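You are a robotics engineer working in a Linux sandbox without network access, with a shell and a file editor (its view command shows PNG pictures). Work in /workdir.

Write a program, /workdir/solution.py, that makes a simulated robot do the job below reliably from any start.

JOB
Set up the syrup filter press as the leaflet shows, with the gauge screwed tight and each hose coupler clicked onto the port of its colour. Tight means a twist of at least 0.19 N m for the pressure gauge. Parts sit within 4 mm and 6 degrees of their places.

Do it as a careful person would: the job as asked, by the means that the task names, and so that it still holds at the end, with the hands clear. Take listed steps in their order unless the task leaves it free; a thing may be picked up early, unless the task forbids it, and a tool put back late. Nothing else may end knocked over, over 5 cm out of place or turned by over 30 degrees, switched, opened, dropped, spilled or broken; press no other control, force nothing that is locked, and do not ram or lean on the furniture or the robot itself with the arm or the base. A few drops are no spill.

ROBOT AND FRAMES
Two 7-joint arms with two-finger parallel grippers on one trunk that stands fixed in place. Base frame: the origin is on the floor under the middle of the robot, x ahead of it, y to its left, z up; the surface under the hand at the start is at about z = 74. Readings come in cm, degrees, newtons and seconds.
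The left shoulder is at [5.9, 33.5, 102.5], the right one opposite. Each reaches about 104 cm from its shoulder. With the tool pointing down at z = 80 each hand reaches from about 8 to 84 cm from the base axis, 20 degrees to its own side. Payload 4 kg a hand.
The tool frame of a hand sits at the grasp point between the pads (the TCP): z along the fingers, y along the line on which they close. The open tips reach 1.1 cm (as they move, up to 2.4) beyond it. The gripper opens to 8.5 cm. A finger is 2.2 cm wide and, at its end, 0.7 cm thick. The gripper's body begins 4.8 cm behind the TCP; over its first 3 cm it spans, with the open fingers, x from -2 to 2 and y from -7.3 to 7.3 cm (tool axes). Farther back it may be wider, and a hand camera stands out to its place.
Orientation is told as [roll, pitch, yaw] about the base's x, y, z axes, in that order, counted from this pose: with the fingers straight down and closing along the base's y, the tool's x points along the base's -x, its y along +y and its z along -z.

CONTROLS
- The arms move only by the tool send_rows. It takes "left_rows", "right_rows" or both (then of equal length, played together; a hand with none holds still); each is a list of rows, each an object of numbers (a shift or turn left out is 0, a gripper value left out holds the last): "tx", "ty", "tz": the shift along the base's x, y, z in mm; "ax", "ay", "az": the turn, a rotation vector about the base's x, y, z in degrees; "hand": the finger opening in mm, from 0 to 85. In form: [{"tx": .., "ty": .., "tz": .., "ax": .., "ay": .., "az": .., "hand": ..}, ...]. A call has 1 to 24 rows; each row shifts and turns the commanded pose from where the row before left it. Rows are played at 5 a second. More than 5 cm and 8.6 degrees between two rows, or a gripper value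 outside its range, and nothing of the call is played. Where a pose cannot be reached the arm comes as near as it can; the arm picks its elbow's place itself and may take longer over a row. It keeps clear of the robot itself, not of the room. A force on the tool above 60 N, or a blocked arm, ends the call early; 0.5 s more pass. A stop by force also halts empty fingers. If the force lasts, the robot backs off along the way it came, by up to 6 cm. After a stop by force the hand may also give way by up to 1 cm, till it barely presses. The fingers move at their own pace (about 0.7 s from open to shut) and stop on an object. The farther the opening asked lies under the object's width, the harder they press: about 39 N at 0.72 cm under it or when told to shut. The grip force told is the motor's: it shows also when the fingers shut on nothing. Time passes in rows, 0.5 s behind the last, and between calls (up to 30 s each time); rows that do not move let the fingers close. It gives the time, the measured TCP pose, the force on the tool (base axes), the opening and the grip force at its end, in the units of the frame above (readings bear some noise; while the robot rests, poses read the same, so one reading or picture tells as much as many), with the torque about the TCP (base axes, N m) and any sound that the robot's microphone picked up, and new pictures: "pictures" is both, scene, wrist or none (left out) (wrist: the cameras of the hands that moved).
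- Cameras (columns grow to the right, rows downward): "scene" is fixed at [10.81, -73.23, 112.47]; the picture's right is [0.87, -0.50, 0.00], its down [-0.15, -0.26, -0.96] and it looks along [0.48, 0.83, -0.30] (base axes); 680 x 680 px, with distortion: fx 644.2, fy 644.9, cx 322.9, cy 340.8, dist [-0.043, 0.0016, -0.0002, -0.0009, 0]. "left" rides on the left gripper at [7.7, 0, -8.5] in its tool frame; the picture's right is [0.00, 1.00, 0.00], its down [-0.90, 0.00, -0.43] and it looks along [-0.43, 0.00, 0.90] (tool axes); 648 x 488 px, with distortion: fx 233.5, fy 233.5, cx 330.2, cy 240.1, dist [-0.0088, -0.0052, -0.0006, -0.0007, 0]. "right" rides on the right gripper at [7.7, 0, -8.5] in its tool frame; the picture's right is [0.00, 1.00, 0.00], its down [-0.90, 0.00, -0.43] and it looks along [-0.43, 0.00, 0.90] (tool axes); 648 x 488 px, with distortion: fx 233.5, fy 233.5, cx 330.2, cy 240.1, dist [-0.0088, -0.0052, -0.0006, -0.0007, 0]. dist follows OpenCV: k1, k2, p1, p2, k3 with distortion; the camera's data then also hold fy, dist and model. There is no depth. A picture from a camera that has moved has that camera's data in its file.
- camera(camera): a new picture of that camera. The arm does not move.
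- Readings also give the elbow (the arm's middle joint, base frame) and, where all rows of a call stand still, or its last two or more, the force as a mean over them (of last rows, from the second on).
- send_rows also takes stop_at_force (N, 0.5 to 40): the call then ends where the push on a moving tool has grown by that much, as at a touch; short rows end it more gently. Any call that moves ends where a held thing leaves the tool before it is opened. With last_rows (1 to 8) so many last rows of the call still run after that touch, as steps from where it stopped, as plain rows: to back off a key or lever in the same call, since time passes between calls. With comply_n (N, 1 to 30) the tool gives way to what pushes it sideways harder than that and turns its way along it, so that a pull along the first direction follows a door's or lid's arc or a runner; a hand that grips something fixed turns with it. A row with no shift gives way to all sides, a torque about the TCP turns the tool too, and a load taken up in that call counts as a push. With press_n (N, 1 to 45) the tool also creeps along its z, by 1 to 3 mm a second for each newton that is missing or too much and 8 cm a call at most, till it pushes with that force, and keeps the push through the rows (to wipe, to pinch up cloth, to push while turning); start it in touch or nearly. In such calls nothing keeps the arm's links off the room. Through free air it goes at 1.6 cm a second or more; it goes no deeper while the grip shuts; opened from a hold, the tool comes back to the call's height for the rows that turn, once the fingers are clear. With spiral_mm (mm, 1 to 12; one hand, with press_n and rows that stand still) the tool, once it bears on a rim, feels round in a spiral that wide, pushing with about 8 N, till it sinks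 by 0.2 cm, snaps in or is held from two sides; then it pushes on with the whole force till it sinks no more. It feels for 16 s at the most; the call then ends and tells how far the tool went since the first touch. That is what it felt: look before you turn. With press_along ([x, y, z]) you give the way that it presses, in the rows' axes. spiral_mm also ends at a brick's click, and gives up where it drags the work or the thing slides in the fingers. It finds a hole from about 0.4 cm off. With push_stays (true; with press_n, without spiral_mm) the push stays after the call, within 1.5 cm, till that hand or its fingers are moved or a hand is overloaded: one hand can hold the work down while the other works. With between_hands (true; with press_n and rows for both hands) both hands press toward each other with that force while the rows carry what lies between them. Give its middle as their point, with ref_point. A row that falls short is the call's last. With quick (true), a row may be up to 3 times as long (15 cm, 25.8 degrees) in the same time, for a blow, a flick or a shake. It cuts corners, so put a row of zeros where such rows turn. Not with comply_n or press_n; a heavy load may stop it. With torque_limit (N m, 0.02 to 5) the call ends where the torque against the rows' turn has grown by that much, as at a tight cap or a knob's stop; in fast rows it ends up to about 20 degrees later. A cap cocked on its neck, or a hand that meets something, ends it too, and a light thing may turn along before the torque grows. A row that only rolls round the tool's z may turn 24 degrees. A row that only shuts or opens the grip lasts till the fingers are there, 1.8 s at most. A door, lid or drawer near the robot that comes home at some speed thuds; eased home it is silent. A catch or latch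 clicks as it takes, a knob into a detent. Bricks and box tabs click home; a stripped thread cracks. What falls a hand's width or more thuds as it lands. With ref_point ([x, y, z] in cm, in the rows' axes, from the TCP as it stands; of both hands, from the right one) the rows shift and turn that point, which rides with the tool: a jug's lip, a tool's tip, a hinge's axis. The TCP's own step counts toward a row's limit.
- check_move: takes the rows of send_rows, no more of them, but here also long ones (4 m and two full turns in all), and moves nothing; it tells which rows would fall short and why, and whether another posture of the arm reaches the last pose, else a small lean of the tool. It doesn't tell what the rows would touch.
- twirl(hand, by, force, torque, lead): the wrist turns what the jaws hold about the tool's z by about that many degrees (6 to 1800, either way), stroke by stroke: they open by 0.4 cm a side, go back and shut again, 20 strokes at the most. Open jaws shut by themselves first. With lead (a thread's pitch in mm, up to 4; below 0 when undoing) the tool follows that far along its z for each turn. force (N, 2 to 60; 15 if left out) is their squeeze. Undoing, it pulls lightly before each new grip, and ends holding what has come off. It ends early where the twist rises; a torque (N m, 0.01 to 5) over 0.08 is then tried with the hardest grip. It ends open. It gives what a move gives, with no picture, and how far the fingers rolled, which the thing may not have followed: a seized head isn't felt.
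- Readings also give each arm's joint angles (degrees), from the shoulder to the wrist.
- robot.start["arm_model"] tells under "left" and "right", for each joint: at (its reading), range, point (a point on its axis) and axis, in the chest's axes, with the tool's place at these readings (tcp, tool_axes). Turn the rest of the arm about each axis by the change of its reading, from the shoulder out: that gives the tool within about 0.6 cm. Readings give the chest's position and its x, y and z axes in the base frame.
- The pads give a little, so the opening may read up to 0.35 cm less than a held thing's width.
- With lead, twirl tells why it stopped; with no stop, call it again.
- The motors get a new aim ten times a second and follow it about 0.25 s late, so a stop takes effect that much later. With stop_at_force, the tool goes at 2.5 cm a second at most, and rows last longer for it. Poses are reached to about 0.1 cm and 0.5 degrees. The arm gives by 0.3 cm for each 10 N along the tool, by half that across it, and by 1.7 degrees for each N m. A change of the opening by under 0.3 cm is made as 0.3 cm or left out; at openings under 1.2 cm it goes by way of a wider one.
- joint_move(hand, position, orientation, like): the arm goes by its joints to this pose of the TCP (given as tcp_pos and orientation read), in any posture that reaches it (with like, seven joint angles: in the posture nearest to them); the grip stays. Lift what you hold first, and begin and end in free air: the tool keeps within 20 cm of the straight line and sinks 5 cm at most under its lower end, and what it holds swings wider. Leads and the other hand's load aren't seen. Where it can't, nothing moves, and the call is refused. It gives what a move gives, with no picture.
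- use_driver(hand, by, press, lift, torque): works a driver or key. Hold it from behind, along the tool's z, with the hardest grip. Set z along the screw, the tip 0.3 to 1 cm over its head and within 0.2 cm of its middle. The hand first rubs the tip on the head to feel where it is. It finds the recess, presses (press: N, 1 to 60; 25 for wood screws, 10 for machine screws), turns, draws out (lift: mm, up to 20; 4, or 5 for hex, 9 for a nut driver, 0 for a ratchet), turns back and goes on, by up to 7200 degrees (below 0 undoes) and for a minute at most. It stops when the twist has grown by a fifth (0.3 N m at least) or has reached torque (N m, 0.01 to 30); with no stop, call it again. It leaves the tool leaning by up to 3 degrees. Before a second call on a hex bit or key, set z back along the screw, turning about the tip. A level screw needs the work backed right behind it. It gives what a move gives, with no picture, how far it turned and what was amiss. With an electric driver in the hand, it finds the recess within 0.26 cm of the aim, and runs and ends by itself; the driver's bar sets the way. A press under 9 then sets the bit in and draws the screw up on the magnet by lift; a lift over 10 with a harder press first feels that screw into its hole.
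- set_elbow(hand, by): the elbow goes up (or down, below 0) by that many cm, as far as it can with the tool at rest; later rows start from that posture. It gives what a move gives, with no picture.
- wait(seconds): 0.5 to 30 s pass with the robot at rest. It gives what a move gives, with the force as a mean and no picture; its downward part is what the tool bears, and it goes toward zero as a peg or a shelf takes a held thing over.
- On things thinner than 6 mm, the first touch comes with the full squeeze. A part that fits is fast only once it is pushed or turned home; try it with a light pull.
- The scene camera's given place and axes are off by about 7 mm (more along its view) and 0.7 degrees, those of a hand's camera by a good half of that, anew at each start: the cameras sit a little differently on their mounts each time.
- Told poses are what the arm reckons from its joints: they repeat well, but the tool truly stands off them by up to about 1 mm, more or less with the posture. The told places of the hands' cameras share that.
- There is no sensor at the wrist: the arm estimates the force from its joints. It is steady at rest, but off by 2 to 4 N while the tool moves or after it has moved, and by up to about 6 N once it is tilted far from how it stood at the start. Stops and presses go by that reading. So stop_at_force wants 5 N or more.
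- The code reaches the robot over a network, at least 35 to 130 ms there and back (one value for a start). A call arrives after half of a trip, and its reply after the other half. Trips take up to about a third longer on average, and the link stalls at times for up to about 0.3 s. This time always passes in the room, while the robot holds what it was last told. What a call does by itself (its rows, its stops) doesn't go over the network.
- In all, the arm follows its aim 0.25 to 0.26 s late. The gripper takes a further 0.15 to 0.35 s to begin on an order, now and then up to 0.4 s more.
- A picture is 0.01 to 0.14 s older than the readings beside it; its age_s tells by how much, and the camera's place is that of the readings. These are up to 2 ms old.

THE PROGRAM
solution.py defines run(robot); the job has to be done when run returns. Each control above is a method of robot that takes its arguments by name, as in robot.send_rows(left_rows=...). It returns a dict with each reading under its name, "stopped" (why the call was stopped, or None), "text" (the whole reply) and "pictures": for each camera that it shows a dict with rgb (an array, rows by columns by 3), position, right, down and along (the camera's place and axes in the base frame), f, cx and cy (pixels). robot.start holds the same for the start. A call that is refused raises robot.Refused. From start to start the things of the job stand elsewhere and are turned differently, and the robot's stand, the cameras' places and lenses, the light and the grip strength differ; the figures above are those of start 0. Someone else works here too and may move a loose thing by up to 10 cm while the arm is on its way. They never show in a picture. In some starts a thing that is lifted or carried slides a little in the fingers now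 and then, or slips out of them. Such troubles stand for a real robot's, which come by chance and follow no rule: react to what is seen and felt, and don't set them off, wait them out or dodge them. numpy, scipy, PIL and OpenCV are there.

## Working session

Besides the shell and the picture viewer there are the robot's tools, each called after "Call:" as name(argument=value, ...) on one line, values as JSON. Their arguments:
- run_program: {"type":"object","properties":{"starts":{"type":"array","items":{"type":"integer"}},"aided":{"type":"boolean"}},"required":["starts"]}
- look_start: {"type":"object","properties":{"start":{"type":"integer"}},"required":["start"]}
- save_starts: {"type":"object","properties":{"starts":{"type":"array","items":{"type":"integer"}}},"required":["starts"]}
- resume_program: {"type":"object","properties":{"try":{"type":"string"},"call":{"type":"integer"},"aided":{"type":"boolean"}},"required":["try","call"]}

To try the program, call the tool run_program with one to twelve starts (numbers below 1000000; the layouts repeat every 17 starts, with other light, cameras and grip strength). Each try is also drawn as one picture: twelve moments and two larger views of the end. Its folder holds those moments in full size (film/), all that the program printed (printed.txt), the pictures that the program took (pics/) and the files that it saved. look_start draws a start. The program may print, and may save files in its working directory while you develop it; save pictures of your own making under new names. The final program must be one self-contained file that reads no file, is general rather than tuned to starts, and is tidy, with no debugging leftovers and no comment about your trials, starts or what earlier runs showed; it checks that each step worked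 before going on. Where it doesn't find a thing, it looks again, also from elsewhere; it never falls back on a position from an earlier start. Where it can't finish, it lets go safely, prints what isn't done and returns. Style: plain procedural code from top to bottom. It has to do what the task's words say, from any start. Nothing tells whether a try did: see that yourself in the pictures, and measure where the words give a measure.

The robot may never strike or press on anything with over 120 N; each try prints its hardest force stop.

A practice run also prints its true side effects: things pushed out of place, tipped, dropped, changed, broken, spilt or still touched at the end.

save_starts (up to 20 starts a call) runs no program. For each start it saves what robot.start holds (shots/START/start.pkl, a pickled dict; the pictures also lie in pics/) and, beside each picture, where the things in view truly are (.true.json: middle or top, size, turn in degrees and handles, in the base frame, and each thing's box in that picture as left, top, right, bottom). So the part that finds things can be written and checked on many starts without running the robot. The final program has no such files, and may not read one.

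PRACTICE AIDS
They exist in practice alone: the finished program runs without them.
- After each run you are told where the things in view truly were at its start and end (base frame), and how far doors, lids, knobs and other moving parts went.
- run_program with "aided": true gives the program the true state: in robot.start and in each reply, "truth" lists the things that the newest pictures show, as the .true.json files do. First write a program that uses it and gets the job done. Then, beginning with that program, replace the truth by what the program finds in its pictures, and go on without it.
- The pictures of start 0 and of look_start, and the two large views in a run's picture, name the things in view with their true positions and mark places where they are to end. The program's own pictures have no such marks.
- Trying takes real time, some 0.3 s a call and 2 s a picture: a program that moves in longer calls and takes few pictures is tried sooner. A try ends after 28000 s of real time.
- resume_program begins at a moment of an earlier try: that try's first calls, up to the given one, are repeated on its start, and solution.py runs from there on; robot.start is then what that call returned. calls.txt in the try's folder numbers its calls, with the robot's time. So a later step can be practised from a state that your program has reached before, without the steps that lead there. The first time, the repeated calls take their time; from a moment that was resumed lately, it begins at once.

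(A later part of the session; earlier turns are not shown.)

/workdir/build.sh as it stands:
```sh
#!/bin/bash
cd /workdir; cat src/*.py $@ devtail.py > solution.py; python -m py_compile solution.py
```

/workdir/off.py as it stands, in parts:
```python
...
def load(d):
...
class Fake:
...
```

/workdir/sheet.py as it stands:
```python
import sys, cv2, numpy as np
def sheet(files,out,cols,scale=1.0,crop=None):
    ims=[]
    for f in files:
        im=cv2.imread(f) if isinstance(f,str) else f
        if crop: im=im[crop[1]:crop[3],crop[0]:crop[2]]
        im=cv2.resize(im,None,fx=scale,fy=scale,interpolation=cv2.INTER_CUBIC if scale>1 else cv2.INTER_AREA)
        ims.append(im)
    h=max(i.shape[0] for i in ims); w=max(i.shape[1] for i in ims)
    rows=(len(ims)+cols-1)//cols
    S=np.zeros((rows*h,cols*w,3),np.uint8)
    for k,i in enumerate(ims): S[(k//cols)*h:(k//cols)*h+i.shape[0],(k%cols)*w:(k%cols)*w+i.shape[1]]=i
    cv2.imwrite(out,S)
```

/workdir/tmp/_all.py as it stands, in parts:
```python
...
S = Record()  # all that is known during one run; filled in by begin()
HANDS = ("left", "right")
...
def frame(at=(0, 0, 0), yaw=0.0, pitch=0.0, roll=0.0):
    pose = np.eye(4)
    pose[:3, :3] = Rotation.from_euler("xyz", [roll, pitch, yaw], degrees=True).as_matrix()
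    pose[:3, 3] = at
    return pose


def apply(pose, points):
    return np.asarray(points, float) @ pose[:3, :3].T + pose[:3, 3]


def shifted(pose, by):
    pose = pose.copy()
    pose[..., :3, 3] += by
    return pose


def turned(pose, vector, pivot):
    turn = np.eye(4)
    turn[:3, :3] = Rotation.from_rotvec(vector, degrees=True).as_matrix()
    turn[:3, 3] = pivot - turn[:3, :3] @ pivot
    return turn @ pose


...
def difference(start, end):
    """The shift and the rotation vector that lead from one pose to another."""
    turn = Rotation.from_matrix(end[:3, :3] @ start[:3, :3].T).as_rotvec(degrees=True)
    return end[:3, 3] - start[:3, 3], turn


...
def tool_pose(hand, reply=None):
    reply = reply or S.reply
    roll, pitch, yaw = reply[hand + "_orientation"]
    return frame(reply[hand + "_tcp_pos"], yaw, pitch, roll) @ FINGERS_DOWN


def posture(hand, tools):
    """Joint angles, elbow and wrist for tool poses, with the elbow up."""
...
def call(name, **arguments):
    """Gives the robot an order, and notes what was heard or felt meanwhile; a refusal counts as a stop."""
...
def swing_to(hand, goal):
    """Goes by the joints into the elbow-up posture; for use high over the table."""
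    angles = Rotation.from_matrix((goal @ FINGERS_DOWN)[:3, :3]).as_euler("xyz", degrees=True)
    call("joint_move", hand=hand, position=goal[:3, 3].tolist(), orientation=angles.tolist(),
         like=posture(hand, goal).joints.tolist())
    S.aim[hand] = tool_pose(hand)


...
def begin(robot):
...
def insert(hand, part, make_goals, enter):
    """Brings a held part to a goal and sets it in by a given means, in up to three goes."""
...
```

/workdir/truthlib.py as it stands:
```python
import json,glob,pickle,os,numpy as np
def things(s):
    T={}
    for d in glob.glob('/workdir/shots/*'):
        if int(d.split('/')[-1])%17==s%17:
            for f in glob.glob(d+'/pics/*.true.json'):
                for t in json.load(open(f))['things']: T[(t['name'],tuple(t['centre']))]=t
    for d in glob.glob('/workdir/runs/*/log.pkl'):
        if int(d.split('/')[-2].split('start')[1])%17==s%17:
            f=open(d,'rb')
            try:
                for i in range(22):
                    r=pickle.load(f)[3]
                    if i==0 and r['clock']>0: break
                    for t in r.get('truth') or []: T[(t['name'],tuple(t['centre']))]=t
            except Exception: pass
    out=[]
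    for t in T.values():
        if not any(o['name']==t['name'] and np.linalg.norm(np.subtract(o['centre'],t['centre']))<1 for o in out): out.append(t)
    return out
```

```bash
cd /workdir && sed -n 80,140p off.py; cat > tmp/collect_q.py <<'E'
from off import *
out={}
for d in sorted(glob.glob('runs/01[89]_*')+glob.glob('runs/020_*')):
    seq=[]
    with open(d+'/log.pkl','rb') as f:
        while True:
            try: n,name,k,r,st=pickle.load(f)
            except Exception: break
            r={a:b for a,b in r.items() if a not in('pictures','truth')}
            seq.append((n,name,k,r))
    out[d[5:]]=seq
pickle.dump(out,open('tmp/q.pkl','wb'))
print(len(out))
E
./py tmp/collect_q.py; ./py - <<'E'
import pickle
D=pickle.load(open('tmp/q.pkl','rb'))
s=D['020_start6']
print(s[0][3]['arm_model'])
for e in s:
    if e[1]=='check_move' and 'short' in e[3]['text']:
        print(e[0],e[3]['text'][:900]); print({k:v for k,v in e[3].items() if k!='text'}); break
for e in s:
    if e[1]=='check_move' and 'short' not in e[3]['text']:
        print(e[0],e[3]['text'][:900]); break
E
```

```text
    S.stack = sorted([t for t in S.things if t.kind in THICK and inside(t) and t.pose[2, 3] < 77], key=lambda t: in_stand(t)[0, 3])
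    S.fitted = [t for t in S.things if t.kind in COUPLERS and inside(t) and t.pose[2, 3] < 86]
    return L
def nearest(hand): return min([t for t in S.things if t.kind in COLOUR],key=lambda t:norm(apply(t.pose,(0,0,10 if t.kind in THICK else 2))-tool_pose(hand)[:3,3]))
def entries(d):
    f=open(d+'/log.pkl','rb')
    while True:
        try: yield pickle.load(f)
        except Exception: return
def dirs(args): return [x for a in args for x in sorted(glob.glob('/workdir/runs/'+a))]
def decode(r):
    return {c:{**p,'rgb':cv2.imdecode(p['rgb'],1)[:,:,::-1]} for c,p in r['pictures'].items()}
def middle_of(p): return apply(p.pose,(0,0,(TALL.get(p.kind) or {'gauge':3.07,'stand':27}.get(p.kind,4.58))/2))
def truth_for(p,truth):
    c=[t for t in truth if t['name']==_NAMES[p.kind]]
    return min(c,key=lambda t:norm(middle_of(p)-t['centre'])) if c else None
def set_stack():
    inside = lambda t: (abs(in_stand(t)[:2, 3]) < (12, 7)).all()
    S.stack = sorted([t for t in S.things if t.kind in THICK and inside(t) and t.pose[2, 3] < 77], key=lambda t: in_stand(t)[0, 3])
    S.fitted = [t for t in S.things if t.kind in COUPLERS and inside(t) and t.pose[2, 3] < 86]
def looks(d):
    """yields (n, hand, reply with pictures, truth) with S restored to before the look"""
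    for n,name,k,r,st in entries(d):
        if n==0: begin(Fake(r))
        if 'left_tcp_pos' in r: S.reply=r
        for h in HANDS:
            if name=='send_rows' and k.get(h+'_rows',[{}])[0].get('hand')==0: S.lifted_by=tool_pose(h)
        if name=='camera' and k['camera']!='scene' and len(st['things'])>8:
            restore(st); set_stack(); yield n,k['camera'],(lambda: make_view(k['camera'],{**S.reply,'pictures':decode(r)})),r.get('truth')
def case_views(c):
    begin(Fake(c['start'])); restore(c['state']); set_stack()
    corners = np.vstack([apply(t.pose, skin(t.solids, 30)) for t in S.things]); S.ground = cv2.convexHull(corners[:, :2].astype(np.float32))
    return [make_view(h,{**r,'pictures':decode(r)}) for h,r in c['views']]
32
{'left': {'at': [-0.51, 16.68, -34.48, 83.4, 9.43, 82.82, 145.96], 'range': [[-175.0, 175.0], [-126.0, 126.0], [-175.0, 175.0], [2.0, 145.0], [-175.0, 175.0], [-117.0, 117.0], [-175.0, 175.0]], 'point': [[6.0, 33.0, -12.84], [6.0, 33.54, 0.0], [12.03, 34.23, 20.15], [17.73, 33.75, 40.41], [34.52, 21.65, 37.91], [43.23, 15.76, 36.58], [43.22, 15.74, 19.84]], 'axis': [[0.0, 0.0, -1.0], [-0.0088, 1.0, 0.0], [0.287, 0.0025, 0.9579], [0.535, 0.8291, -0.1625], [0.8223, -0.5551, -0.125], [0.5595, 0.8288, 0.0], [0.0001, 0.0, -1.0]], 'slides': [False, False, False, False, False, False, False], 'tcp': [43.22, 15.74, 5.63], 'tool_axes': [[-1.0, -0.0004, -0.0001], [-0.0004, 1.0, 0.0], [0.0001, 0.0, -1.0]]}, 'right': {'at': [-51.09, 34.56, -88.63, 91.4, 34.64, 88.1, 141.41], 'range': [[-175.0, 175.0], [-126.0, 126.0], [-175.0, 175.0], [2.0, 145.0], [-175.0, 175.0], [-117.0, 117.0], [-175.0, 175.0]], 'point': [[6.0, -33.0, -12.84], [5.58, -33.34, 0.0], [12.58, -43.02, 17.33], [19.76, -51.89, 35.01], [35.73, -38.48, 34.67], [43.99, -31.87, 34.31],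 [43.99, -31.88, 17.57]], 'axis': [[0.0, 0.0, 1.0], [0.7781, 0.6281, 0.0], [-0.3563, 0.4414, -0.8236], [-0.4986, 0.6557, 0.5671], [-0.7813, -0.6233, 0.0337], [-0.6237, 0.7817, -0.0013], [-0.0003, 0.0014, 1.0]], 'slides': [False, False, False, False, False, False, False], 'tcp': [43.99, -31.9, 3.36], 'tool_axes': [[-1.0, 0.0, -0.0003], [0.0, 1.0, -0.0014], [0.0003, -0.0014, -1.0]]}}
389 left hand would fall short: row 24 (row 24: joint 1, 6 at its end (1 is at the shoulder); short by 0.7 cm and 5.0 degrees; another posture of the arm reaches the last pose)
{'stopped': None, 'left hand would fall short': 'row 24 (row 24: joint 1, 6 at its end (1 is at the shoulder); short by 0.7 cm and 5.0 degrees; another posture of the arm reaches the last pose)'}
7 every row is in reach
```

```bash
cd /workdir && cat > tmp/ik.py <<'E'
from off import *
D=pickle.load(open('/workdir/tmp/q.pkl','rb'))
def mk(start,hand):
    m=start['arm_model'][hand]; chest=frame(start['chest position']); chest[:3,:3]=np.transpose(start['chest axes'])
    T=frame(m['tcp']); T[:3,:3]=np.transpose(m['tool_axes'])
    return dict(at=np.array(m['at']),P=apply(chest,m['point']),A=np.array(m['axis'])@chest[:3,:3].T,T=chest@T,rng=np.array(m['range']))
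def rot(a,t):
    K=np.array([[0,-a[2],a[1]],[a[2],0,-a[0]],[-a[1],a[0],0]]); return np.eye(3)+np.sin(t)*K+(1-np.cos(t))*K@K
def fk(m,q):
    M=np.eye(4); P=[];A=[]
    for i in range(7):
        P.append(M[:3,:3]@m['P'][i]+M[:3,3]); A.append(M[:3,:3]@m['A'][i])
        R=rot(m['A'][i]/norm(m['A'][i]),np.radians(q[i]-m['at'][i])); E=np.eye(4); E[:3,:3]=R; E[:3,3]=m['P'][i]-R@m['P'][i]
        M=M@E
    T=M@m['T']; P=np.array(P);A=np.array(A)
    J=np.vstack([np.cross(A,T[:3,3]-P).T/100,A.T])
    return T,J,P
def follow(m,q,rows,null=None,W=None):
    T=fk(m,q)[0]; q=np.array(q,float)
    for r in rows:
        T=shifted(turned(T,np.array([r.get(k,0) for k in('ax','ay','az')]),T[:3,3]),np.array([r.get(k,0) for k in('tx','ty','tz')])/10)
        for it in range(3):
            C,J,_=fk(m,q); s,t=difference(C,T)
            Jp=np.linalg.pinv(J) if W is None else W[:,None]*np.linalg.pinv(J*W)
            dq=np.degrees(Jp@np.r_[s/100,np.radians(t)])*(0.5 if it==0 else 1)
            if null is not None and it<2: dq+=(np.eye(7)-Jp@J)@null(q)
            q+=dq
    return q
def moves(run):
    s=D[run]; last=s[0][3]
    for n,name,k,r in s[1:]:
        if name=='send_rows' and not r['stopped'] and 'press_n' not in k:
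            h='left' if 'left_rows' in k else 'right'
            yield n,h,np.array(last[h+'_joint angles']),k[h+'_rows'],np.array(r[h+'_joint angles']),r
        if 'left_tcp_pos' in r: last=r
E
./py - <<'E'
import sys; sys.path.insert(0,'tmp')
from ik import *
run='019_start43'
M={h:mk(D[run][0][3],h) for h in HANDS}
c=0
for n,h,q0,rows,q1,r in moves(run):
    if abs(q1-q0).max()<8: continue
    p=follow(M[h],q0,rows)
    print(n,h[0],len(rows),q0.round(),q1.round(),'err',(q1-p).round())
    c+=1
    if c>45: break
E
```

```text
3 r 3 [-36.  31. -72.  86.  29.  84. 143.] [-38.  26. -75.  77.  25.  95. 146.] err [-0. -0.  0.  0. -0. -0.  0.]
8 l 17 [ 20.  -6.  -2. 103.  11.  60. -26.] [ -4.   2.  36.  95.  -1.  84. -20.] err [2. 0. 2. 0. 0. 0. 0.]
10 r 17 [ 14.  -8.  -3. 104.   8.  59. -19.] [  24.   22.    4.   90.   -1.   68. -110.] err [ 3.  0.  4. -0. -1.  0.  1.]
13 r 15 [  24.   22.    4.   90.   -1.   68. -110.] [  13.   -8.   14.  103.    2.   84. -119.] err [-0.  0. -0. -0. -0. -0.  0.]
15 l 13 [ -4.   2.  36.  95.  -1.  84. -20.] [  7.  18.  31.  97. -10.  67. -64.] err [-0. -0. -1. -0.  0. -0. -0.]
18 l 8 [  7.  18.  31.  97. -10.  67. -64.] [  1.  21.  21. 109. -16.  60. -34.] err [-0. -0. -0.  0. -0. -0.  0.]
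22 l 7 [  2.  26.  21. 113. -20.  52. -30.] [  3.  19.  23. 108. -16.  62. -34.] err [ 0. -0. -0.  0.  0. -0. -0.]
24 l 23 [  3.  19.  23. 108. -16.  62. -34.] [  43.   16.   12.  100.  -13.   57. -132.] err [-1.  0. -2. -0.  1.  0. -0.]
26 l 16 [  43.   16.   12.  100.  -13.   57. -132.] [  41.   23.   11.  108.  -16.   43. -127.] err [-0.  0. -0. -0. -0. -0.  1.]
33 l 13 [  42.   20.   12.  106.  -15.   48. -129.] [  27.    0.   25.  113.   -5.   66. -128.] err [-0.  0. -1.  0.  0. -0. -1.]
34 l 13 [  27.    0.   25.  113.   -5.   66. -128.] [   5.    1.   45.   96.   -1.   83. -110.] err [-2. -0. -2.  0.  0. -0.  0.]
36 r 20 [  13.   -8.   14.  103.    2.   84. -119.] [  26.   26.   -1.   97.    0.   56. -101.] err [-0. -0. -0.  0. -0.  0. -0.]
38 r 12 [  26.   26.   -1.   97.    0.   56. -101.] [  27.   31.   -1.  101.    0.   48. -100.] err [ 0.  0.  0. -0. -0.  0.  1.]
40 r 7 [  27.   31.   -1.  101.    0.   48. -100.] [  27.   26.   -0.   96.    0.   58. -100.] err [ 0. -0.  0.  0. -0.  0.  0.]
42 r 20 [  27.   26.   -0.   96.    0.   58. -100.] [ 34.  14. -15.  92.   4.  74. -46.] err [-0.  0.  0. -0. -0. -0.  0.]
43 r 20 [ 34.  14. -15.  92.   4.  74. -46.] [ 32.  36. -34.  69.  20.  80.  44.] err [ 0. -0.  1.  0. -0. -0.  0.]
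45 r 20 [ 32.  36. -34.  69.  20.  80.  44.] [ 31.  42. -32.  80.  23.  64.  41.] err [ 0.  0.  0.  0. -0.  0.  0.]
52 r 13 [ 30.  39. -33.  79.  21.  68.  43.] [  9.  11. -34. 104.   6.  66.  42.] err [-1.  0. -1. -0.  0. -0. -0.]
53 r 13 [  9.  11. -34. 104.   6.  66.  42.] [-16.  -7.  -9. 103.  -1.  84.  67.] err [ 1. -0.  1.  0.  0. -0.  0.]
55 l 16 [   5.    1.   45.   96.   -1.   83. -110.] [ -1.  26.  27. 101. -19.  65. -26.] err [ 2.  0.  3. -0. -1.  1.  1.]
57 l 12 [ -1.  26.  27. 101. -19.  65. -26.] [ -2.  30.  25. 106. -22.  57. -24.] err [-0.  0. -0. -0.  0.  0. -0.]
59 l 7 [ -2.  30.  25. 106. -22.  57. -24.] [ -0.  24.  27. 102. -18.  66. -28.] err [-0. -0. -0.  0.  0. -0. -0.]
61 l 24 [ -0.  24.  27. 102. -18.  66. -28.] [  46.   11.   20.  100.  -13.   63. -128.] err [ 1. -0.  1.  0. -0. -0.  0.]
63 l 22 [  46.   11.   20.  100.  -13.   63. -128.] [  43.   21.   17.  113.  -20.   42. -121.] err [-0.  0. -0. -0. -0.  0. -0.]
67 l 6 [  43.   23.   16.  113.  -21.   40. -120.] [  44.   18.   18.  110.  -17.   48. -123.] err [ 0.  0.  0. -0.  0.  0. -0.]
70 l 24 [  44.   18.   18.  110.  -17.   48. -123.] [   9.    2.   49.   95.   -1.   84. -110.] err [-3. -0. -3. -0.  0.  0. -1.]
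72 r 19 [-15.  -7.  -9. 103.  -1.  84.  67.] [  6.  28. -24.  97.  13.  57.  72.] err [ 0.  0.  0. -1.  0.  0. -0.]
74 r 11 [  6.  28. -24.  97.  13.  57.  72.] [  8.  32. -22. 102.  16.  49.  70.] err [-0. -0. -0.  0.  0. -0. -0.]
76 r 7 [  8.  32. -22. 102.  16.  49.  70.] [  6.  27. -24.  97.  13.  58.  72.] err [-0.  0. -0. -0.  0.  0. -0.]
78 r 15 [  6.  27. -24.  97.  13.  58.  72.] [ 15.  11. -34.  90.   6.  81.  58.] err [ 0.  0.  0. -0. -0.  0. -0.]
79 r 14 [ 15.  11. -34.  90.   6.  81.  58.] [ 37.  38. -33.  62.  20.  84.  41.] err [-0.  0. -1. -0.  1.  0. -1.]
81 r 22 [ 37.  38. -33.  62.  20.  84.  41.] [ 36.  44. -31.  76.  23.  66.  38.] err [-0. -0.  0.  0. -0. -0.  0.]
88 r 14 [ 35.  42. -32.  74.  22.  70.  40.] [ 13.  11. -31. 104.   6.  67.  40.] err [ 0.  0.  1.  0. -0.  0.  0.]
89 r 13 [ 13.  11. -31. 104.   6.  67.  40.] [-11.  -7.  -6. 103.  -1.  84.  66.] err [ 1. -0.  1.  0.  0. -0. -0.]
91 l 18 [   9.    2.   49.   95.   -1.   84. -110.] [  4.  24.  30. 104. -15.  56. -29.] err [ 1.  0.  2. -0. -1.  1.  1.]
93 l 12 [  4.  24.  30. 104. -15.  56. -29.] [  2.  28.  28. 109. -18.  47. -26.] err [-0. -0. -0.  0.  0. -1. -0.]
95 l 7 [  2.  28.  28. 109. -18.  47. -26.] [  4.  23.  30. 104. -14.  56. -30.] err [-0.  0. -0.  0.  0. -0. -0.]
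97 l 14 [  4.  23.  30. 104. -14.  56. -30.] [ 15.  10.  17. 101.  -3.  69.  -5.] err [-1.  0. -1. -0.  0.  0. -0.]
98 l 14 [ 15.  10.  17. 101.  -3.  69.  -5.] [31. 13. -0. 97. -0. 70. 40.] err [ 2. -0.  3.  0. -1.  0.  1.]
100 l 22 [31. 13. -0. 97. -0. 70. 40.] [ 31.  22.  -1. 109.   0.  49.  41.] err [-0. -0. -1.  0.  1. -0. -0.]
104 l 7 [ 31.  24.  -2. 110.   0.  46.  40.] [ 31.  20.  -2. 105.   0.  55.  40.] err [-0. -0. -0.  0.  0.  0. -0.]
107 l 24 [ 31.  20.  -2. 105.   0.  55.  40.] [-7.  2. 32. 95. -1. 83. 40.] err [-2.  0. -2. -0. -0. -0.  1.]
109 r 17 [-11.  -7.  -6. 103.  -1.  84.  66.] [  3.  27. -20.  98.  10.  57.  81.] err [-1.  0. -2. -0.  1.  0. -1.]
111 r 11 [  3.  27. -20.  98.  10.  57.  81.] [  3.  32. -18. 102.  13.  49.  79.] err [-0.  0. -0. -0.  0.  0. -0.]
113 r 7 [  3.  32. -18. 102.  13.  49.  79.] [  2.  26. -20.  97.  10.  58.  81.] err [-0.  0. -0. -0.  0.  0. -0.]
115 r 16 [  2.  26. -20.  97.  10.  58.  81.] [ 13.  10. -31.  91.   5.  81.  62.] err [ 0.  0.  0.  0. -0. -0. -0.]
```

```bash
cd /workdir && ./py - <<'E'
import sys; sys.path.insert(0,'tmp')
from ik import *
for run in ('019_start43',):
    begin(Fake(D[run][0][3]))
    for n,h,q0,rows,q1,r in moves(run):
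        if n>130: break
        p=posture(h,tool_pose(h,r))
        if abs(q1[2])>25: print(n,h,q1.round(),p.joints.round(),(r[h+'_elbow']-p.elbow).round(1),r[h+'_grip_width'])
E
```

```text
3 right [-38.  26. -75.  77.  25.  95. 146.] [  9.  11.   0.  78.  -0.  90. 171.] [  5.3 -12.6  -3.1] 8.52
8 left [ -4.   2.  36.  95.  -1.  84. -20.] [-38.   2.   0.  95.   0.  84. -23.] [ 0.5 -0.4 -0. ] 8.52
15 left [  7.  18.  31.  97. -10.  67. -64.] [-15.  17.   0.  97.   0.  66. -75.] [ 1.6 -4.6 -0.5] 8.52
33 left [  27.    0.   25.  113.   -5.   66. -128.] [   2.    1.    0.  112.   -5.   66. -129.] [0.1 0.  0. ] 4.0
34 left [   5.    1.   45.   96.   -1.   83. -110.] [ -38.    2.    0.   95.    0.   83. -113.] [ 0.4 -0.5 -0.1] 4.0
43 right [ 32.  36. -34.  69.  20.  80.  44.] [50. 32.  0. 69.  0. 78. 58.] [ 6.7 -4.5 -1.4] 3.0
45 right [ 31.  42. -32.  80.  23.  64.  41.] [49. 38.  0. 81. -0. 61. 59.] [ 7.3 -5.3 -1.7] 3.0
46 right [ 32.  43. -31.  82.  23.  62.  41.] [50. 39.  0. 82. -0. 59. 59.] [ 7.4 -5.5 -1.7] 3.0
47 right [ 31.  42. -31.  82.  23.  61.  41.] [49. 38.  0. 83. -0. 58. 59.] [ 7.3 -5.5 -1.8] 3.0
48 right [ 31.  42. -31.  83.  23.  61.  41.] [49. 38.  0. 83. -0. 58. 59.] [ 7.3 -5.5 -1.8] 4.0
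49 right [ 30.  39. -33.  79.  21.  68.  43.] [49. 35.  0. 79. -0. 65. 59.] [ 7.1 -5.2 -1.6] 4.0
52 right [  9.  11. -34. 104.   6.  66.  42.] [ 38.   9.   0. 105.  -1.  66.  49.] [ 2.8 -3.1 -0.3] 4.0
55 left [ -1.  26.  27. 101. -19.  65. -26.] [-20.  25.   0. 101.  -7.  62. -38.] [ 2.2 -5.3 -0.6] 4.28
57 left [ -2.  30.  25. 106. -22.  57. -24.] [-19.  28.   0. 106.  -8.  54. -38.] [ 2.2 -5.6 -0.6] 4.28
58 left [ -2.  30.  25. 106. -22.  57. -24.] [-19.  28.   0. 106.  -8.  54. -38.] [ 2.2 -5.5 -0.6] 3.0
59 left [ -0.  24.  27. 102. -18.  66. -28.] [-19.  23.   0. 101.  -7.  64. -39.] [ 2.  -4.9 -0.5] 3.0
70 left [   9.    2.   49.   95.   -1.   84. -110.] [ -37.    2.    0.   95.    0.   84. -113.] [ 0.6 -0.6 -0.1] 4.0
78 right [ 15.  11. -34.  90.   6.  81.  58.] [43.  9.  0. 90.  0. 81. 64.] [ 2.9 -2.8 -0.3] 3.0
79 right [ 37.  38. -33.  62.  20.  84.  41.] [53. 35.  0. 63.  0. 82. 54.] [ 6.6 -4.  -1.4] 3.0
81 right [ 36.  44. -31.  76.  23.  66.  38.] [53. 40.  0. 76. -0. 64. 54.] [ 7.3 -4.8 -1.6] 3.0
82 right [ 36.  45. -31.  77.  24.  64.  38.] [53. 41.  0. 77. -0. 61. 54.] [ 7.4 -4.9 -1.7] 3.0
83 right [ 35.  45. -31.  78.  24.  64.  38.] [52. 41.  0. 78.  0. 61. 55.] [ 7.4 -5.  -1.8] 3.0
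84 right [ 35.  45. -31.  78.  24.  64.  38.] [52. 41.  0. 78.  0. 61. 55.] [ 7.4 -5.  -1.7] 4.0
85 right [ 35.  42. -32.  74.  22.  70.  40.] [52. 38.  0. 74.  0. 68. 55.] [ 7.2 -4.7 -1.5] 4.0
88 right [ 13.  11. -31. 104.   6.  67.  40.] [ 40.   9.   0. 104.  -0.  67.  46.] [ 2.6 -2.7 -0.3] 4.0
91 left [  4.  24.  30. 104. -15.  56. -29.] [-18.  22.   0. 104.  -0.  54. -44.] [ 2.2 -5.7 -0.6] 4.32
93 left [  2.  28.  28. 109. -18.  47. -26.] [-18.  27.   0. 108.  -0.  45. -45.] [ 2.2 -6.1 -0.8] 4.32
94 left [  2.  28.  28. 109. -18.  47. -26.] [-18.  27.   0. 108.  -0.  45. -45.] [ 2.2 -6.1 -0.8] 3.0
95 left [  4.  23.  30. 104. -14.  56. -30.] [-17.  21.   0. 103.   0.  55. -45.] [ 2.1 -5.5 -0.6] 3.0
107 left [-7.  2. 32. 95. -1. 83. 40.] [-38.   2.   0.  95.  -0.  83.  38.] [ 0.3 -0.4 -0.1] 4.0
115 right [ 13.  10. -31.  91.   5.  81.  62.] [39.  8.  0. 91. -0. 81. 67.] [ 2.4 -2.5 -0.2] 3.0
116 right [ 42.  41. -30.  57.  19.  86.  41.] [55. 38.  0. 57. -0. 85. 52.] [ 6.  -3.3 -1.1] 3.0
118 right [ 41.  46. -28.  71.  21.  69.  38.] [55. 43.  0. 71. -0. 67. 52.] [ 6.8 -4.  -1.4] 3.0
119 right [ 41.  47. -28.  72.  22.  66.  38.] [55. 44.  0. 72. -0. 64. 52.] [ 6.8 -4.1 -1.4] 3.0
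120 right [ 40.  46. -28.  73.  22.  66.  38.] [55. 43.  0. 74. -0. 63. 53.] [ 6.9 -4.3 -1.5] 3.0
121 right [ 40.  46. -28.  74.  22.  65.  38.] [54. 43.  0. 74. -0. 63. 53.] [ 6.8 -4.3 -1.5] 4.0
122 right [ 40.  44. -29.  69.  20.  72.  39.] [54. 40.  0. 69. -0. 70. 53.] [ 6.6 -4.  -1.3] 4.0
125 right [ 19.  12. -28. 103.   6.  67.  37.] [ 42.  10.   0. 103.  -0.  67.  43.] [ 2.5 -2.5 -0.2] 4.0
128 left [  2.  30.  37.  98. -20.  59. -21.] [-22.  27.   0.  97.  -0.  56. -40.] [ 3.7 -7.7 -1.4] 4.32
130 left [  0.  34.  34. 101. -24.  52. -18.] [-22.  31.   0. 101.  -0.  48. -40.] [ 3.8 -8.  -1.5] 4.32
```

```bash
cd /workdir && cat > tmp/elbow_test.py <<'E'

def run(robot):
    begin(robot)
    import time
    def show(tag):
        for h in HANDS:
            p = posture(h, tool_pose(h))
            print(tag, h, S.reply['clock'], np.round(S.reply[h + '_joint angles']), p.joints.round(), (S.reply[h + '_elbow'] - p.elbow).round(1), S.reply[h + '_tcp_pos'], S.reply[h + '_orientation'])
    show('start')
    for by in (10, 10):
        t = time.time()
        r = call('set_elbow', hand='left', by=by); print(r['text'][-300:], time.time() - t)
        show('elbow')
    t = time.time()
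    swing_to('right', tool_pose('right')); print(S.reply['text'][-300:], time.time() - t)
    show('swing')
    r = call('set_elbow', hand='left', by=-15); print(r['text'][-300:])
    show('down')
    r = call('set_elbow', hand='left', by=30); print(r['text'][-300:])
    show('up')
    r = call('set_elbow', hand='right', by=-5); print(r['text'][-300:])
    show('down')
    r = call('set_elbow', hand='right', by=30); print(r['text'][-300:])
    show('up')
E
./build.sh tmp/elbow_test.py; sed -n 125,133p runs/019_start43/calls.txt | cut -c1-150
```

```text
125 272.3 s send_rows
126 275.7 s send_rows
127 275.7 s check_move
128 280.0 s send_rows
129 280.1 s camera
130 282.9 s send_rows
131 284.6 s send_rows
132 286.6 s send_rows
133 286.6 s check_move
```

Call:
resume_program(try="019_start43", call=55)

```text
start 43: the program ran to its end; ended at 145 s after 8 calls; force stops 0; side effects: none; picture: runs/021_start43/film.png
truly, at the start (base frame, cm): filter press stand middle [40.1, 9.2, 87.5], turned 107.0 degrees; filter frame middle [48.1, 50.5, 80.6], turned -118.0 degrees; waffle plate middle [45.6, -11.9, 81.3], turned -73.0 degrees; filter frame middle [45.7, 46.1, 80.6], turned -118.0 degrees; waffle plate middle [47.1, -16.7, 81.3], turned -73.0 degrees; filter frame middle [43.4, 41.7, 80.6], turned -118.0 degrees; waffle plate middle [48.5, -21.4, 81.3], turned -73.0 degrees; filter frame middle [41.1, 37.3, 80.6], turned -118.0 degrees; end plate middle [50.4, 55.0, 81.3], turned -118.0 degrees; closing wedge middle [49.9, -26.2, 82.0], turned -73.0 degrees; pressure gauge middle [29.9, 49.1, 75.5], turned -25.0 degrees; hose coupler middle [28.8, -20.1, 75.1], turned -46.0 degrees; hose coupler middle [33.5, -31.6, 75.1], turned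 -11.0 degrees; press leaflet middle [65.2, 8.8, 95.3], turned -91.0 degrees; slotted holder middle [47.8, -19.1, 76.5], turned -73.0 degrees
truly, at the end (base frame, cm): filter press stand middle [40.1, 9.2, 87.5], turned 107.0 degrees; filter frame middle [48.1, 50.5, 80.6], turned -118.0 degrees; waffle plate middle [41.0, 6.2, 82.5], turned 107.0 degrees; filter frame middle [45.7, 46.1, 80.6], turned -118.0 degrees; waffle plate middle [47.1, -16.7, 81.3], turned -73.0 degrees; filter frame middle [43.4, 41.7, 80.6], turned -118.0 degrees; waffle plate middle [48.5, -21.4, 81.3], turned -73.0 degrees; filter frame middle [41.6, 4.7, 81.8], turned -73.0 degrees; end plate middle [50.4, 55.0, 81.3], turned -118.0 degrees; closing wedge middle [49.9, -26.2, 82.0], turned -73.0 degrees; pressure gauge middle [29.9, 49.1, 75.5], turned -25.0 degrees; hose coupler middle [28.8, -20.1, 75.1], turned -46.0 degrees; hose coupler middle [33.5, -31.6, 75.1], turned -11.0 degrees; slotted holder middle [45.7, 46.1, 76.5], turned -118.0 degrees; press leaflet middle [65.2, 8.8, 95.3], turned -91.0 degrees; slotted holder middle [47.8, -19.1, 76.5], turned -73.0 degrees
```

```bash
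cd /workdir && cat runs/021_start43/printed.txt | cut -c1-260
```

```text
start left 129.2 [ -1.  26.  27. 101. -19.  65. -26.] [-20.  25.   0. 101.  -7.  62. -38.] [ 2.2 -5.2 -0.6] [44.08, 43.18, 91.91] [-0.3, -10.1, -117.9]
start right 129.2 [-15.  -7.  -9. 103.  -1.  84.  67.] [ -4.  -7.  -0. 103.  -0.  84.  64.] [ 0.1  0.9 -0. ] [31.99, -34.82, 109.83] [-0.1, 0.2, -119.6]
   #1 130.8 set_e l {'by': 10} [44.07, 43.2, 92.0] [-0.3, -10.0, -117.9] F [-0.2, -2.0, -0.2] T [0.2, -0.1, 0.05] w 4.28 q [-16, 25, 5, 101, -10, 63, -36] left hand out of reach, approached as far as the arm can: row 1
3, -2.1, -0.8]
right_wrist_torque: [0.19, 0.32, -0.05]
right_grip_width: 4.0
right_grip_force: 0.0
right_joint angles: [-15.4, -7.0, -9.3, 103.2, -1.4, 83.7, 66.7]
right_elbow: [0.81, -32.1, 144.21]
chest position: [-0.0, -0.01, 102.49]
chest axes: [[1.0, 0.0, 0.0], [0.0, 1.0, 0.0], [0.0, 0.0, 1.0]] 0.9515430927276611
elbow left 130.8 [-16.  25.   5. 101. -10.  63. -36.] [-20.  25.   0. 101.  -7.  62. -39.] [ 0.3 -0.6 -0. ] [44.07, 43.2, 92.0] [-0.3, -10.0, -117.9]
elbow right 130.8 [-15.  -7.  -9. 103.  -1.  84.  67.] [ -4.  -7.  -0. 103.  -0.  84.  64.] [ 0.1  0.9 -0. ] [31.99, -34.82, 109.83] [-0.1, 0.2, -119.6]
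   #2 131.6 set_e l {'by': 10} [44.07, 43.16, 91.99] [-0.3, -10.0, -117.9] F [-0.2, -2.0, -0.3] T [0.2, -0.1, 0.04] w 4.28 q [-16, 25, 5, 101, -10, 63, -36] left hand out of reach, approached as far as the arm can: row 1
4, -2.0, -0.7]
right_wrist_torque: [0.19, 0.34, -0.06]
right_grip_width: 4.0
right_grip_force: 0.0
right_joint angles: [-15.4, -7.0, -9.3, 103.2, -1.4, 83.7, 66.7]
right_elbow: [0.81, -32.1, 144.21]
chest position: [-0.0, -0.01, 102.49]
chest axes: [[1.0, 0.0, 0.0], [0.0, 1.0, 0.0], [0.0, 0.0, 1.0]] 0.5578999519348145
elbow left 131.6 [-16.  25.   5. 101. -10.  63. -36.] [-20.  25.   0. 101.  -7.  62. -39.] [ 0.3 -0.7 -0.1] [44.07, 43.16, 91.99] [-0.3, -10.0, -117.9]
elbow right 131.6 [-15.  -7.  -9. 103.  -1.  84.  67.] [ -4.  -7.  -0. 103.  -0.  84.  64.] [ 0.1  0.9 -0. ] [31.99, -34.82, 109.83] [-0.1, 0.2, -119.6]
   #3 133.0 joint r  [31.99, -34.81, 109.83] [-0.1, 0.2, -119.6] F [0.7, -1.2, -0.9] T [0.09, 0.24, -0.11] w 4.0 q [-6, -7, -2, 103, 0, 84, 65]
.7, -1.2, -0.9]
right_wrist_torque: [0.09, 0.24, -0.11]
right_grip_width: 4.0
right_grip_force: 0.1
right_joint angles: [-6.4, -7.1, -1.6, 103.4, -0.4, 83.7, 65.2]
right_elbow: [0.81, -33.01, 144.2]
chest position: [-0.0, -0.01, 102.49]
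chest axes: [[1.0, 0.0, 0.0], [0.0, 1.0, 0.0], [0.0, 0.0, 1.0]] 0.8449256420135498
swing left 133.0 [-16.  25.   5. 101. -10.  63. -36.] [-20.  25.   0. 101.  -7.  63. -38.] [ 0.2 -0.7 -0.1] [44.07, 43.17, 91.99] [-0.3, -10.1, -117.9]
swing right 133.0 [ -6.  -7.  -2. 103.  -0.  84.  65.] [ -4.  -7.  -0. 103.  -0.  84.  64.] [ 0.1 -0.  -0.1] [31.99, -34.81, 109.83] [-0.1, 0.2, -119.6]
   #4 136.7 set_e l {'by': -15} [44.06, 43.16, 91.93] [-0.1, -10.0, -117.9] F [-0.1, -0.7, -1.0] T [0.18, -0.01, 0.05] w 4.28 q [-64, 58, -88, 99, 48, 83, -94]
.7, -1.3, -0.9]
right_wrist_torque: [0.09, 0.23, -0.12]
right_grip_width: 4.0
right_grip_force: 0.1
right_joint angles: [-6.4, -7.1, -1.6, 103.4, -0.4, 83.7, 65.2]
right_elbow: [0.81, -33.01, 144.2]
chest position: [-0.0, -0.01, 102.49]
chest axes: [[1.0, 0.0, 0.0], [0.0, 1.0, 0.0], [0.0, 0.0, 1.0]]
down left 136.7 [-64.  58. -88.  99.  48.  83. -94.] [-20.  25.   0. 101.  -8.  62. -38.] [ -1.9  26.  -15.5] [44.06, 43.16, 91.93] [-0.1, -10.0, -117.9]
down right 136.7 [ -6.  -7.  -2. 103.  -0.  84.  65.] [ -4.  -7.  -0. 103.  -0.  84.  64.] [ 0.1 -0.  -0.1] [31.99, -34.81, 109.83] [-0.1, 0.2, -119.6]
   #5 139.5 set_e l {'by': 30} [44.13, 43.19, 92.0] [-0.2, -10.0, -117.9] F [-0.4, -0.9, -0.2] T [0.29, -0.06, -0.03] w 4.32 q [-40, 28, -29, 100, 7, 62, -52] left hand out of reach, approached as far as the arm can: row 1
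[0.4, -0.8, -1.2]
right_wrist_torque: [0.06, 0.2, -0.1]
right_grip_width: 4.0
right_grip_force: 0.0
right_joint angles: [-6.4, -7.1, -1.6, 103.4, -0.4, 83.7, 65.2]
right_elbow: [0.81, -33.01, 144.2]
chest position: [-0.0, -0.01, 102.49]
chest axes: [[1.0, 0.0, 0.0], [0.0, 1.0, 0.0], [0.0, 0.0, 1.0]]
up left 139.5 [-40.  28. -29. 100.   7.  62. -52.] [-20.  25.   0. 101.  -7.  62. -38.] [-2.   6.9 -0.9] [44.13, 43.19, 92.0] [-0.2, -10.0, -117.9]
up right 139.5 [ -6.  -7.  -2. 103.  -0.  84.  65.] [ -4.  -7.  -0. 103.  -0.  84.  64.] [ 0.1 -0.  -0.1] [31.99, -34.82, 109.84] [0.0, 0.2, -119.6]
   #6 143.3 set_e r {'by': -5} [31.95, -34.82, 109.8] [-0.2, 0.2, -119.6] F [-0.4, -1.5, -0.9] T [0.13, -0.1, -0.03] w 4.0 q [90, -30, 57, 105, 25, 92, 25]
0.4, -1.5, -0.9]
right_wrist_torque: [0.13, -0.1, -0.03]
right_grip_width: 4.0
right_grip_force: 0.0
right_joint angles: [89.6, -30.0, 57.2, 104.8, 24.6, 92.2, 25.2]
right_elbow: [6.7, -53.6, 139.2]
chest position: [-0.0, -0.01, 102.49]
chest axes: [[1.0, 0.0, 0.0], [0.0, 1.0, 0.0], [0.0, 0.0, 1.0]]
down left 143.3 [-40.  28. -29. 100.   7.  62. -52.] [-20.  25.   0. 101.  -7.  62. -38.] [-2.   6.9 -1. ] [44.12, 43.18, 91.97] [-0.2, -10.0, -117.9]
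down right 143.3 [ 90. -30.  57. 105.  25.  92.  25.] [ -4.  -7.  -0. 103.  -0.  84.  64.] [  6.  -20.6  -5.1] [31.95, -34.82, 109.8] [-0.2, 0.2, -119.6]
   #7 145.4 set_e r {'by': 30} [32.0, -34.81, 109.81] [-0.1, 0.2, -119.7] F [0.0, -2.3, 0.0] T [0.27, -0.11, 0.02] w 4.0 q [52, -13, 45, 104, 9, 85, 52] right hand out of reach, approached as far as the arm can: row 1
p_width: 4.0
right_grip_force: 0.1
right_joint angles: [52.1, -12.7, 44.8, 104.5, 8.7, 84.6, 51.6]
right_elbow: [1.19, -40.4, 143.62]
right hand out of reach, approached as far as the arm can: row 1
chest position: [-0.0, -0.01, 102.49]
chest axes: [[1.0, 0.0, 0.0], [0.0, 1.0, 0.0], [0.0, 0.0, 1.0]]
up left 145.4 [-40.  28. -29. 100.   7.  62. -52.] [-20.  25.   0. 101.  -7.  62. -39.] [-2.1  6.9 -1. ] [44.11, 43.18, 91.96] [-0.3, -10.0, -117.9]
up right 145.4 [ 52. -13.  45. 104.   9.  85.  52.] [ -4.  -7.  -0. 103.  -0.  84.  64.] [ 0.4 -7.4 -0.6] [32.0, -34.81, 109.81] [-0.1, 0.2, -119.7]
   #8 camera scene
cpu 0 wall 12
                                                                                                                                                                                                                                                                    
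```

```bash
cd /workdir && ./py - <<'E'
import sys; sys.path.insert(0,'tmp')
from ik import *
for run in D:
    begin(Fake(D[run][0][3])); M={h:mk(D[run][0][3],h) for h in HANDS}
    for n,h,q0,rows,q1,r in moves(run):
        if abs(q1-q0).max()<12 or q0[5]<0 or abs(q0[2])>90: continue
        if min(q0[5],q1[5])>45: continue
        q=q0; Q=[]
        for row in rows:
            q=follow(M[h],q,[row]); Q.append(q)
        Q=np.array(Q); i=Q[:,5].argmin()
        if Q[i,5]<14:
            p=posture(h,fk(M[h],Q[i])[0])
            print(run,n,h[0],'from',q0.round(),'min',Q[i].round(),'model',p.joints.round(),'end',q1.round())
E
```

```text
018_start33 216 r from [ 53.  63.  -7.  45. -14.  76. -75.] min [ 91.  77.  50.  46.  21.   8. -75.] model [  76.   72.    0.   44.   98.   27. -109.] end [ 91.  77.  50.  47.  19.   8. -74.]
018_start33 222 r from [ 92.  80.  54.  46.  18.   7. -76.] min [101.  77.  59.  61.  17.   0. -79.] model [  78.   66.    0.   59.  113.   32. -128.] end [100.  76.  59.  61.  16.   0. -78.]
018_start33 225 r from [100.  76.  59.  61.  16.   0. -78.] min [100.  73.  56.  62.  18.  -0. -76.] model [  78.   64.    0.   61.  112.   30. -126.] end [ 55.  25. -18.  79.  33.  30. -70.]
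018_start39 198 l from [ 77.  45.   1.  84.  26.  48. -93.] min [ -1.  40. -53. 123.  -2.   8. -76.] model [ 36.  28.   0. 124. -79.  32.  -5.] end [-37.  72. -64. 108. -13.  42. -68.]
020_start0 188 r from [ 48.  44. -20.  57.  20.  95. -35.] min [-33.  72. -68. 136.  -9.  -9.   6.] model [  11.   43.    0.  137. -101.   61.   89.] end [-54. 110. -62. 126.   6.  11.  15.]
020_start0 190 r from [-54. 110. -62. 126.   6.  11.  15.] min [-45. 114. -64. 127.   7.  -1.  15.] model [   7.   76.    0.  128. -100.   90.  101.] end [-45. 113. -64. 128.   6.  -2.  15.]
020_start12 62 r from [  67.   48.   27.  100.  107.   25. -151.] min [  36.   37.   50.   90.  132.  -54. -126.] model [ 6. 31.  0. 89. -9. 41. 24.] end [  36.   37.   50.   90.  132.  -53. -126.]
```

```bash
cd /workdir && ./seg 020_start12 52 64 200; ./py - <<'E'
import sys; sys.path.insert(0,'tmp')
from ik import *
for run,N in (('020_start12',(61,62)),('018_start33',(216,)),('020_start0',(188,))):
    begin(Fake(D[run][0][3])); M={h:mk(D[run][0][3],h) for h in HANDS}
    for n,h,q0,rows,q1,r in moves(run):
        if n in N:
            q=q0
            for i,row in enumerate(rows):
                q=follow(M[h],q,[row]); p=posture(h,fk(M[h],q)[0])
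                if i%2==0: print(run,n,q.round(),p.joints.round())
E
```

```text
 #52 137.5 r [81.15, 17.66, 107.97] [0.5, 60.6, -166.5] F [-0.4, 1.9, -3.4] w 2.0
 #53 140.9 r [68.54, 4.34, 98.16] [0.6, 60.5, -176.5] F [0.1, 3.7, -2.3] w 2.0
 #54 camera right
held scores 34.3 36.1
held moved [0. 0.2 0.08] [-0.42 0.27 -0.16]
held frame [67.89 4.37 92.05 -0.37 -0.55 92.66] edge 0.58 col 0.85 err [ 0.09 0.07 -0.05] true yaw -87.0 tilt 1
share stand 0.61
stand stand [ 67.89 0.41 87.5 0. -0. -87.16] edge 0.64 col 0.71 err [-0.01 -0.09 0. ] true yaw -87.0 tilt 0
 #55 145.6 r {'saf': 8} [68.36, 4.41, 89.73] [-0.1, 60.1, -177.1] F [0.6, 1.8, -3.1] w 2.0
 #56 147.6 r {'saf': 8} [68.45, 4.45, 88.09] [-0.1, 60.1, -177.1] F [1.1, 1.4, -3.6] w 2.0
 #57 149.4 r {'saf': 8} [68.36, 5.09, 87.85] [0.1, 60.1, -176.9] F [0.1, 1.7, -3.9] w 2.0
 #58 151.1 r [68.4, 5.11, 87.87] [0.1, 60.1, -176.8] F [0.1, 1.6, -2.1] w 3.04
 #59 152.9 r [64.11, 4.89, 90.32] [0.1, 60.1, -176.8] F [-0.4, 2.7, -2.5] w 3.04
 #60 camera right
share stand 0.71
stand stand [ 67.81 0.34 87.5 0. -0. -87.29] edge 0.68 col 0.85 err [-0.09 -0.16 0. ] true yaw -87.0 tilt 0
placed frame [ -4.79 0.12 10.07 -0.6 -0.07 -179.98] edge 0.73 col 0.97 err [-0.01 0.03 -0.03] true yaw -87.0 tilt 0
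PLAN waffle r1.2/20:1.3
 #62 158.2 r [64.31, -24.41, 93.86] [0.2, 20.1, -156.4] F [1.1, 1.7, -0.2] w 2.36
 #63 camera right
track waffle [ 66.26 -23.5 81.3 0. 0. -66.47] edge 0.79 col 1.0 err [-0.04 0. -0. ] true yaw -66.0 tilt 0
 #64 161.4 r {'saf': 10} [65.7, -23.69, 89.27] [0.2, 20.1, -156.5] F [0.5, 1.3, -0.7] w 2.36
020_start12 62 [  67.   48.   27.  100.  107.   25. -151.] [  50.   46.    0.   99.  108.   41. -141.]
020_start12 62 [  65.   46.   28.  102.  108.   21. -149.] [  47.   44.    0.  101.  108.   38. -138.]
020_start12 62 [  61.   41.   30.  105.  110.   12. -143.] [  41.   39.    0.  104.  104.   29. -128.]
020_start12 62 [  60.   39.   39.  106.  108.   -2. -136.] [  35.   34.    0.  105.   93.   20. -110.]
020_start12 62 [  59.   38.   47.  106.  115.  -15. -135.] [ 28.  31.   0. 104.  64.  14. -74.]
020_start12 62 [  54.   36.   50.  103.  121.  -26. -133.] [ 22.  29.   0. 102.  22.  16. -25.]
020_start12 62 [  47.   36.   51.   99.  126.  -37. -131.] [15. 29.  0. 98.  1. 25.  4.]
020_start12 62 [  40.   37.   51.   94.  130.  -48. -128.] [ 9. 30.  0. 93. -7. 36. 19.]
020_start12 62 [  36.   37.   50.   90.  132.  -54. -126.] [ 6. 31.  0. 89. -9. 41. 24.]
018_start33 216 [ 53.  63.  -7.  44. -14.  77. -75.] [ 55.  63.   0.  44. -20.  78. -73.]
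018_start33 216 [ 53.  61.  -7.  42. -13.  81. -77.] [ 55.  61.   0.  41. -20.  82. -75.]
018_start33 216 [ 53.  60.  -7.  37. -14.  87. -78.] [ 55.  60.   0.  37. -20.  88. -77.]
018_start33 216 [ 55.  57.  -7.  43. -10.  74. -71.] [ 58.  57.   0.  43. -16.  75. -69.]
018_start33 216 [ 58.  55.  -6.  48.  -6.  62. -65.] [ 61.  54.   0.  48. -12.  63. -62.]
018_start33 216 [ 62.  53.  -5.  53.  -1.  49. -60.] [ 64.  53.   0.  52.  -6.  50. -57.]
018_start33 216 [ 66.  54.  -2.  56.   5.  37. -57.] [ 67.  54.   0.  56.   3.  38. -56.]
018_start33 216 [ 72.  55.   5.  58.  11.  26. -58.] [ 70.  56.   0.  57.  19.  27. -63.]
018_start33 216 [ 79.  59.  16.  57.  17.  17. -61.] [ 72.  59.   0.  56.  46.  21. -80.]
018_start33 216 [ 86.  67.  31.  54.  20.  10. -67.] [  75.   65.    0.   53.   78.   22. -101.]
018_start33 216 [ 91.  77.  50.  46.  21.   8. -75.] [  76.   72.    0.   44.   98.   27. -109.]
020_start0 188 [ 48.  44. -20.  57.  20.  95. -35.] [ 57.  42.   0.  57.   8.  93. -28.]
020_start0 188 [ 49.  42. -20.  60.  19.  94. -37.] [ 59.  41.   0.  60.   8.  92. -29.]
020_start0 188 [ 52.  39. -21.  66.  18.  92. -42.] [ 62.  38.   0.  66.   7.  90. -33.]
020_start0 188 [ 43.  31. -23.  83.  13.  71. -43.] [ 57.  29.   0.  84.   1.  70. -33.]
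020_start0 188 [ 33.  25. -25.  99.   6.  50. -39.] [ 51.  22.   0.  99.  -8.  51. -27.]
020_start0 188 [ 18.  23. -33. 113.  -7.  31. -27.] [ 43.  19.   0. 113. -29.  35.  -7.]
020_start0 188 [ -5.  31. -50. 124. -20.  14. -10.] [ 33.  21.   0. 125. -68.  32.  35.]
020_start0 188 [-22.  50. -65. 132. -18.  -2.  -1.] [ 21.  29.   0. 134. -95.  44.  70.]
020_start0 188 [-33.  72. -68. 136.  -9.  -9.   6.] [  11.   43.    0.  137. -101.   61.   89.]
020_start0 188 [-43.  92. -65. 134.  -1.  -4.  12.] [  2.  60.   0. 135. -97.  74.  98.]
020_start0 188 [-53. 109. -62. 126.   4.  11.  17.] [ -4.  74.   0. 128. -88.  85. 100.]
```

```bash
cd /workdir && cat > tmp/elbow_test.py <<'E'

def run(robot):
    begin(robot)
    def e(by):
        call('set_elbow', hand='left', by=by); h = 'left'
        p = posture(h, tool_pose(h))
        print('>>', by, S.reply['clock'], np.round(S.reply[h + '_joint angles']), (S.reply[h + '_elbow'] - p.elbow).round(2), S.reply[h + '_tcp_pos'], S.reply['stopped'])
    for by in (-15, 30, 30, 30, 0.3, -4, 30, 30, -2, 30, 30, -1, 30, -0.5, 30, -0.3, 30, -7, 7, 1, 1): e(by)
E
./build.sh tmp/elbow_test.py
```

```text
(no output)
```

Call:
resume_program(try="019_start43", call=55)

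```text
start 43: the program ran to its end; ended at 161 s after 22 calls; force stops 0; side effects: none; picture: runs/022_start43/film.png
truly, at the start (base frame, cm): filter press stand middle [40.1, 9.2, 87.5], turned 107.0 degrees; filter frame middle [48.1, 50.5, 80.6], turned -118.0 degrees; waffle plate middle [45.6, -11.9, 81.3], turned -73.0 degrees; filter frame middle [45.7, 46.1, 80.6], turned -118.0 degrees; waffle plate middle [47.1, -16.7, 81.3], turned -73.0 degrees; filter frame middle [43.4, 41.7, 80.6], turned -118.0 degrees; waffle plate middle [48.5, -21.4, 81.3], turned -73.0 degrees; filter frame middle [41.1, 37.3, 80.6], turned -118.0 degrees; end plate middle [50.4, 55.0, 81.3], turned -118.0 degrees; closing wedge middle [49.9, -26.2, 82.0], turned -73.0 degrees; pressure gauge middle [29.9, 49.1, 75.5], turned -25.0 degrees; hose coupler middle [28.8, -20.1, 75.1], turned -46.0 degrees; hose coupler middle [33.5, -31.6, 75.1], turned -11.0 degrees; press leaflet middle [65.2, 8.8, 95.3], turned -91.0 degrees; slotted holder middle [47.8, -19.1, 76.5], turned -73.0 degrees
truly, at the end (base frame, cm): filter press stand middle [40.1, 9.2, 87.5], turned 107.0 degrees; filter frame middle [48.1, 50.5, 80.6], turned -118.0 degrees; waffle plate middle [41.0, 6.2, 82.5], turned 107.0 degrees; filter frame middle [45.7, 46.1, 80.6], turned -118.0 degrees; waffle plate middle [47.1, -16.7, 81.3], turned -73.0 degrees; filter frame middle [43.4, 41.7, 80.6], turned -118.0 degrees; waffle plate middle [48.5, -21.4, 81.3], turned -73.0 degrees; filter frame middle [41.6, 4.7, 81.8], turned -73.0 degrees; end plate middle [50.4, 55.0, 81.3], turned -118.0 degrees; closing wedge middle [49.9, -26.2, 82.0], turned -73.0 degrees; pressure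 gauge middle [29.9, 49.1, 75.5], turned -25.0 degrees; hose coupler middle [28.8, -20.1, 75.1], turned -46.0 degrees; hose coupler middle [33.5, -31.6, 75.1], turned -11.0 degrees; slotted holder middle [45.7, 46.1, 76.5], turned -118.0 degrees; press leaflet middle [65.2, 8.8, 95.3], turned -91.0 degrees; slotted holder middle [47.8, -19.1, 76.5], turned -73.0 degrees
```

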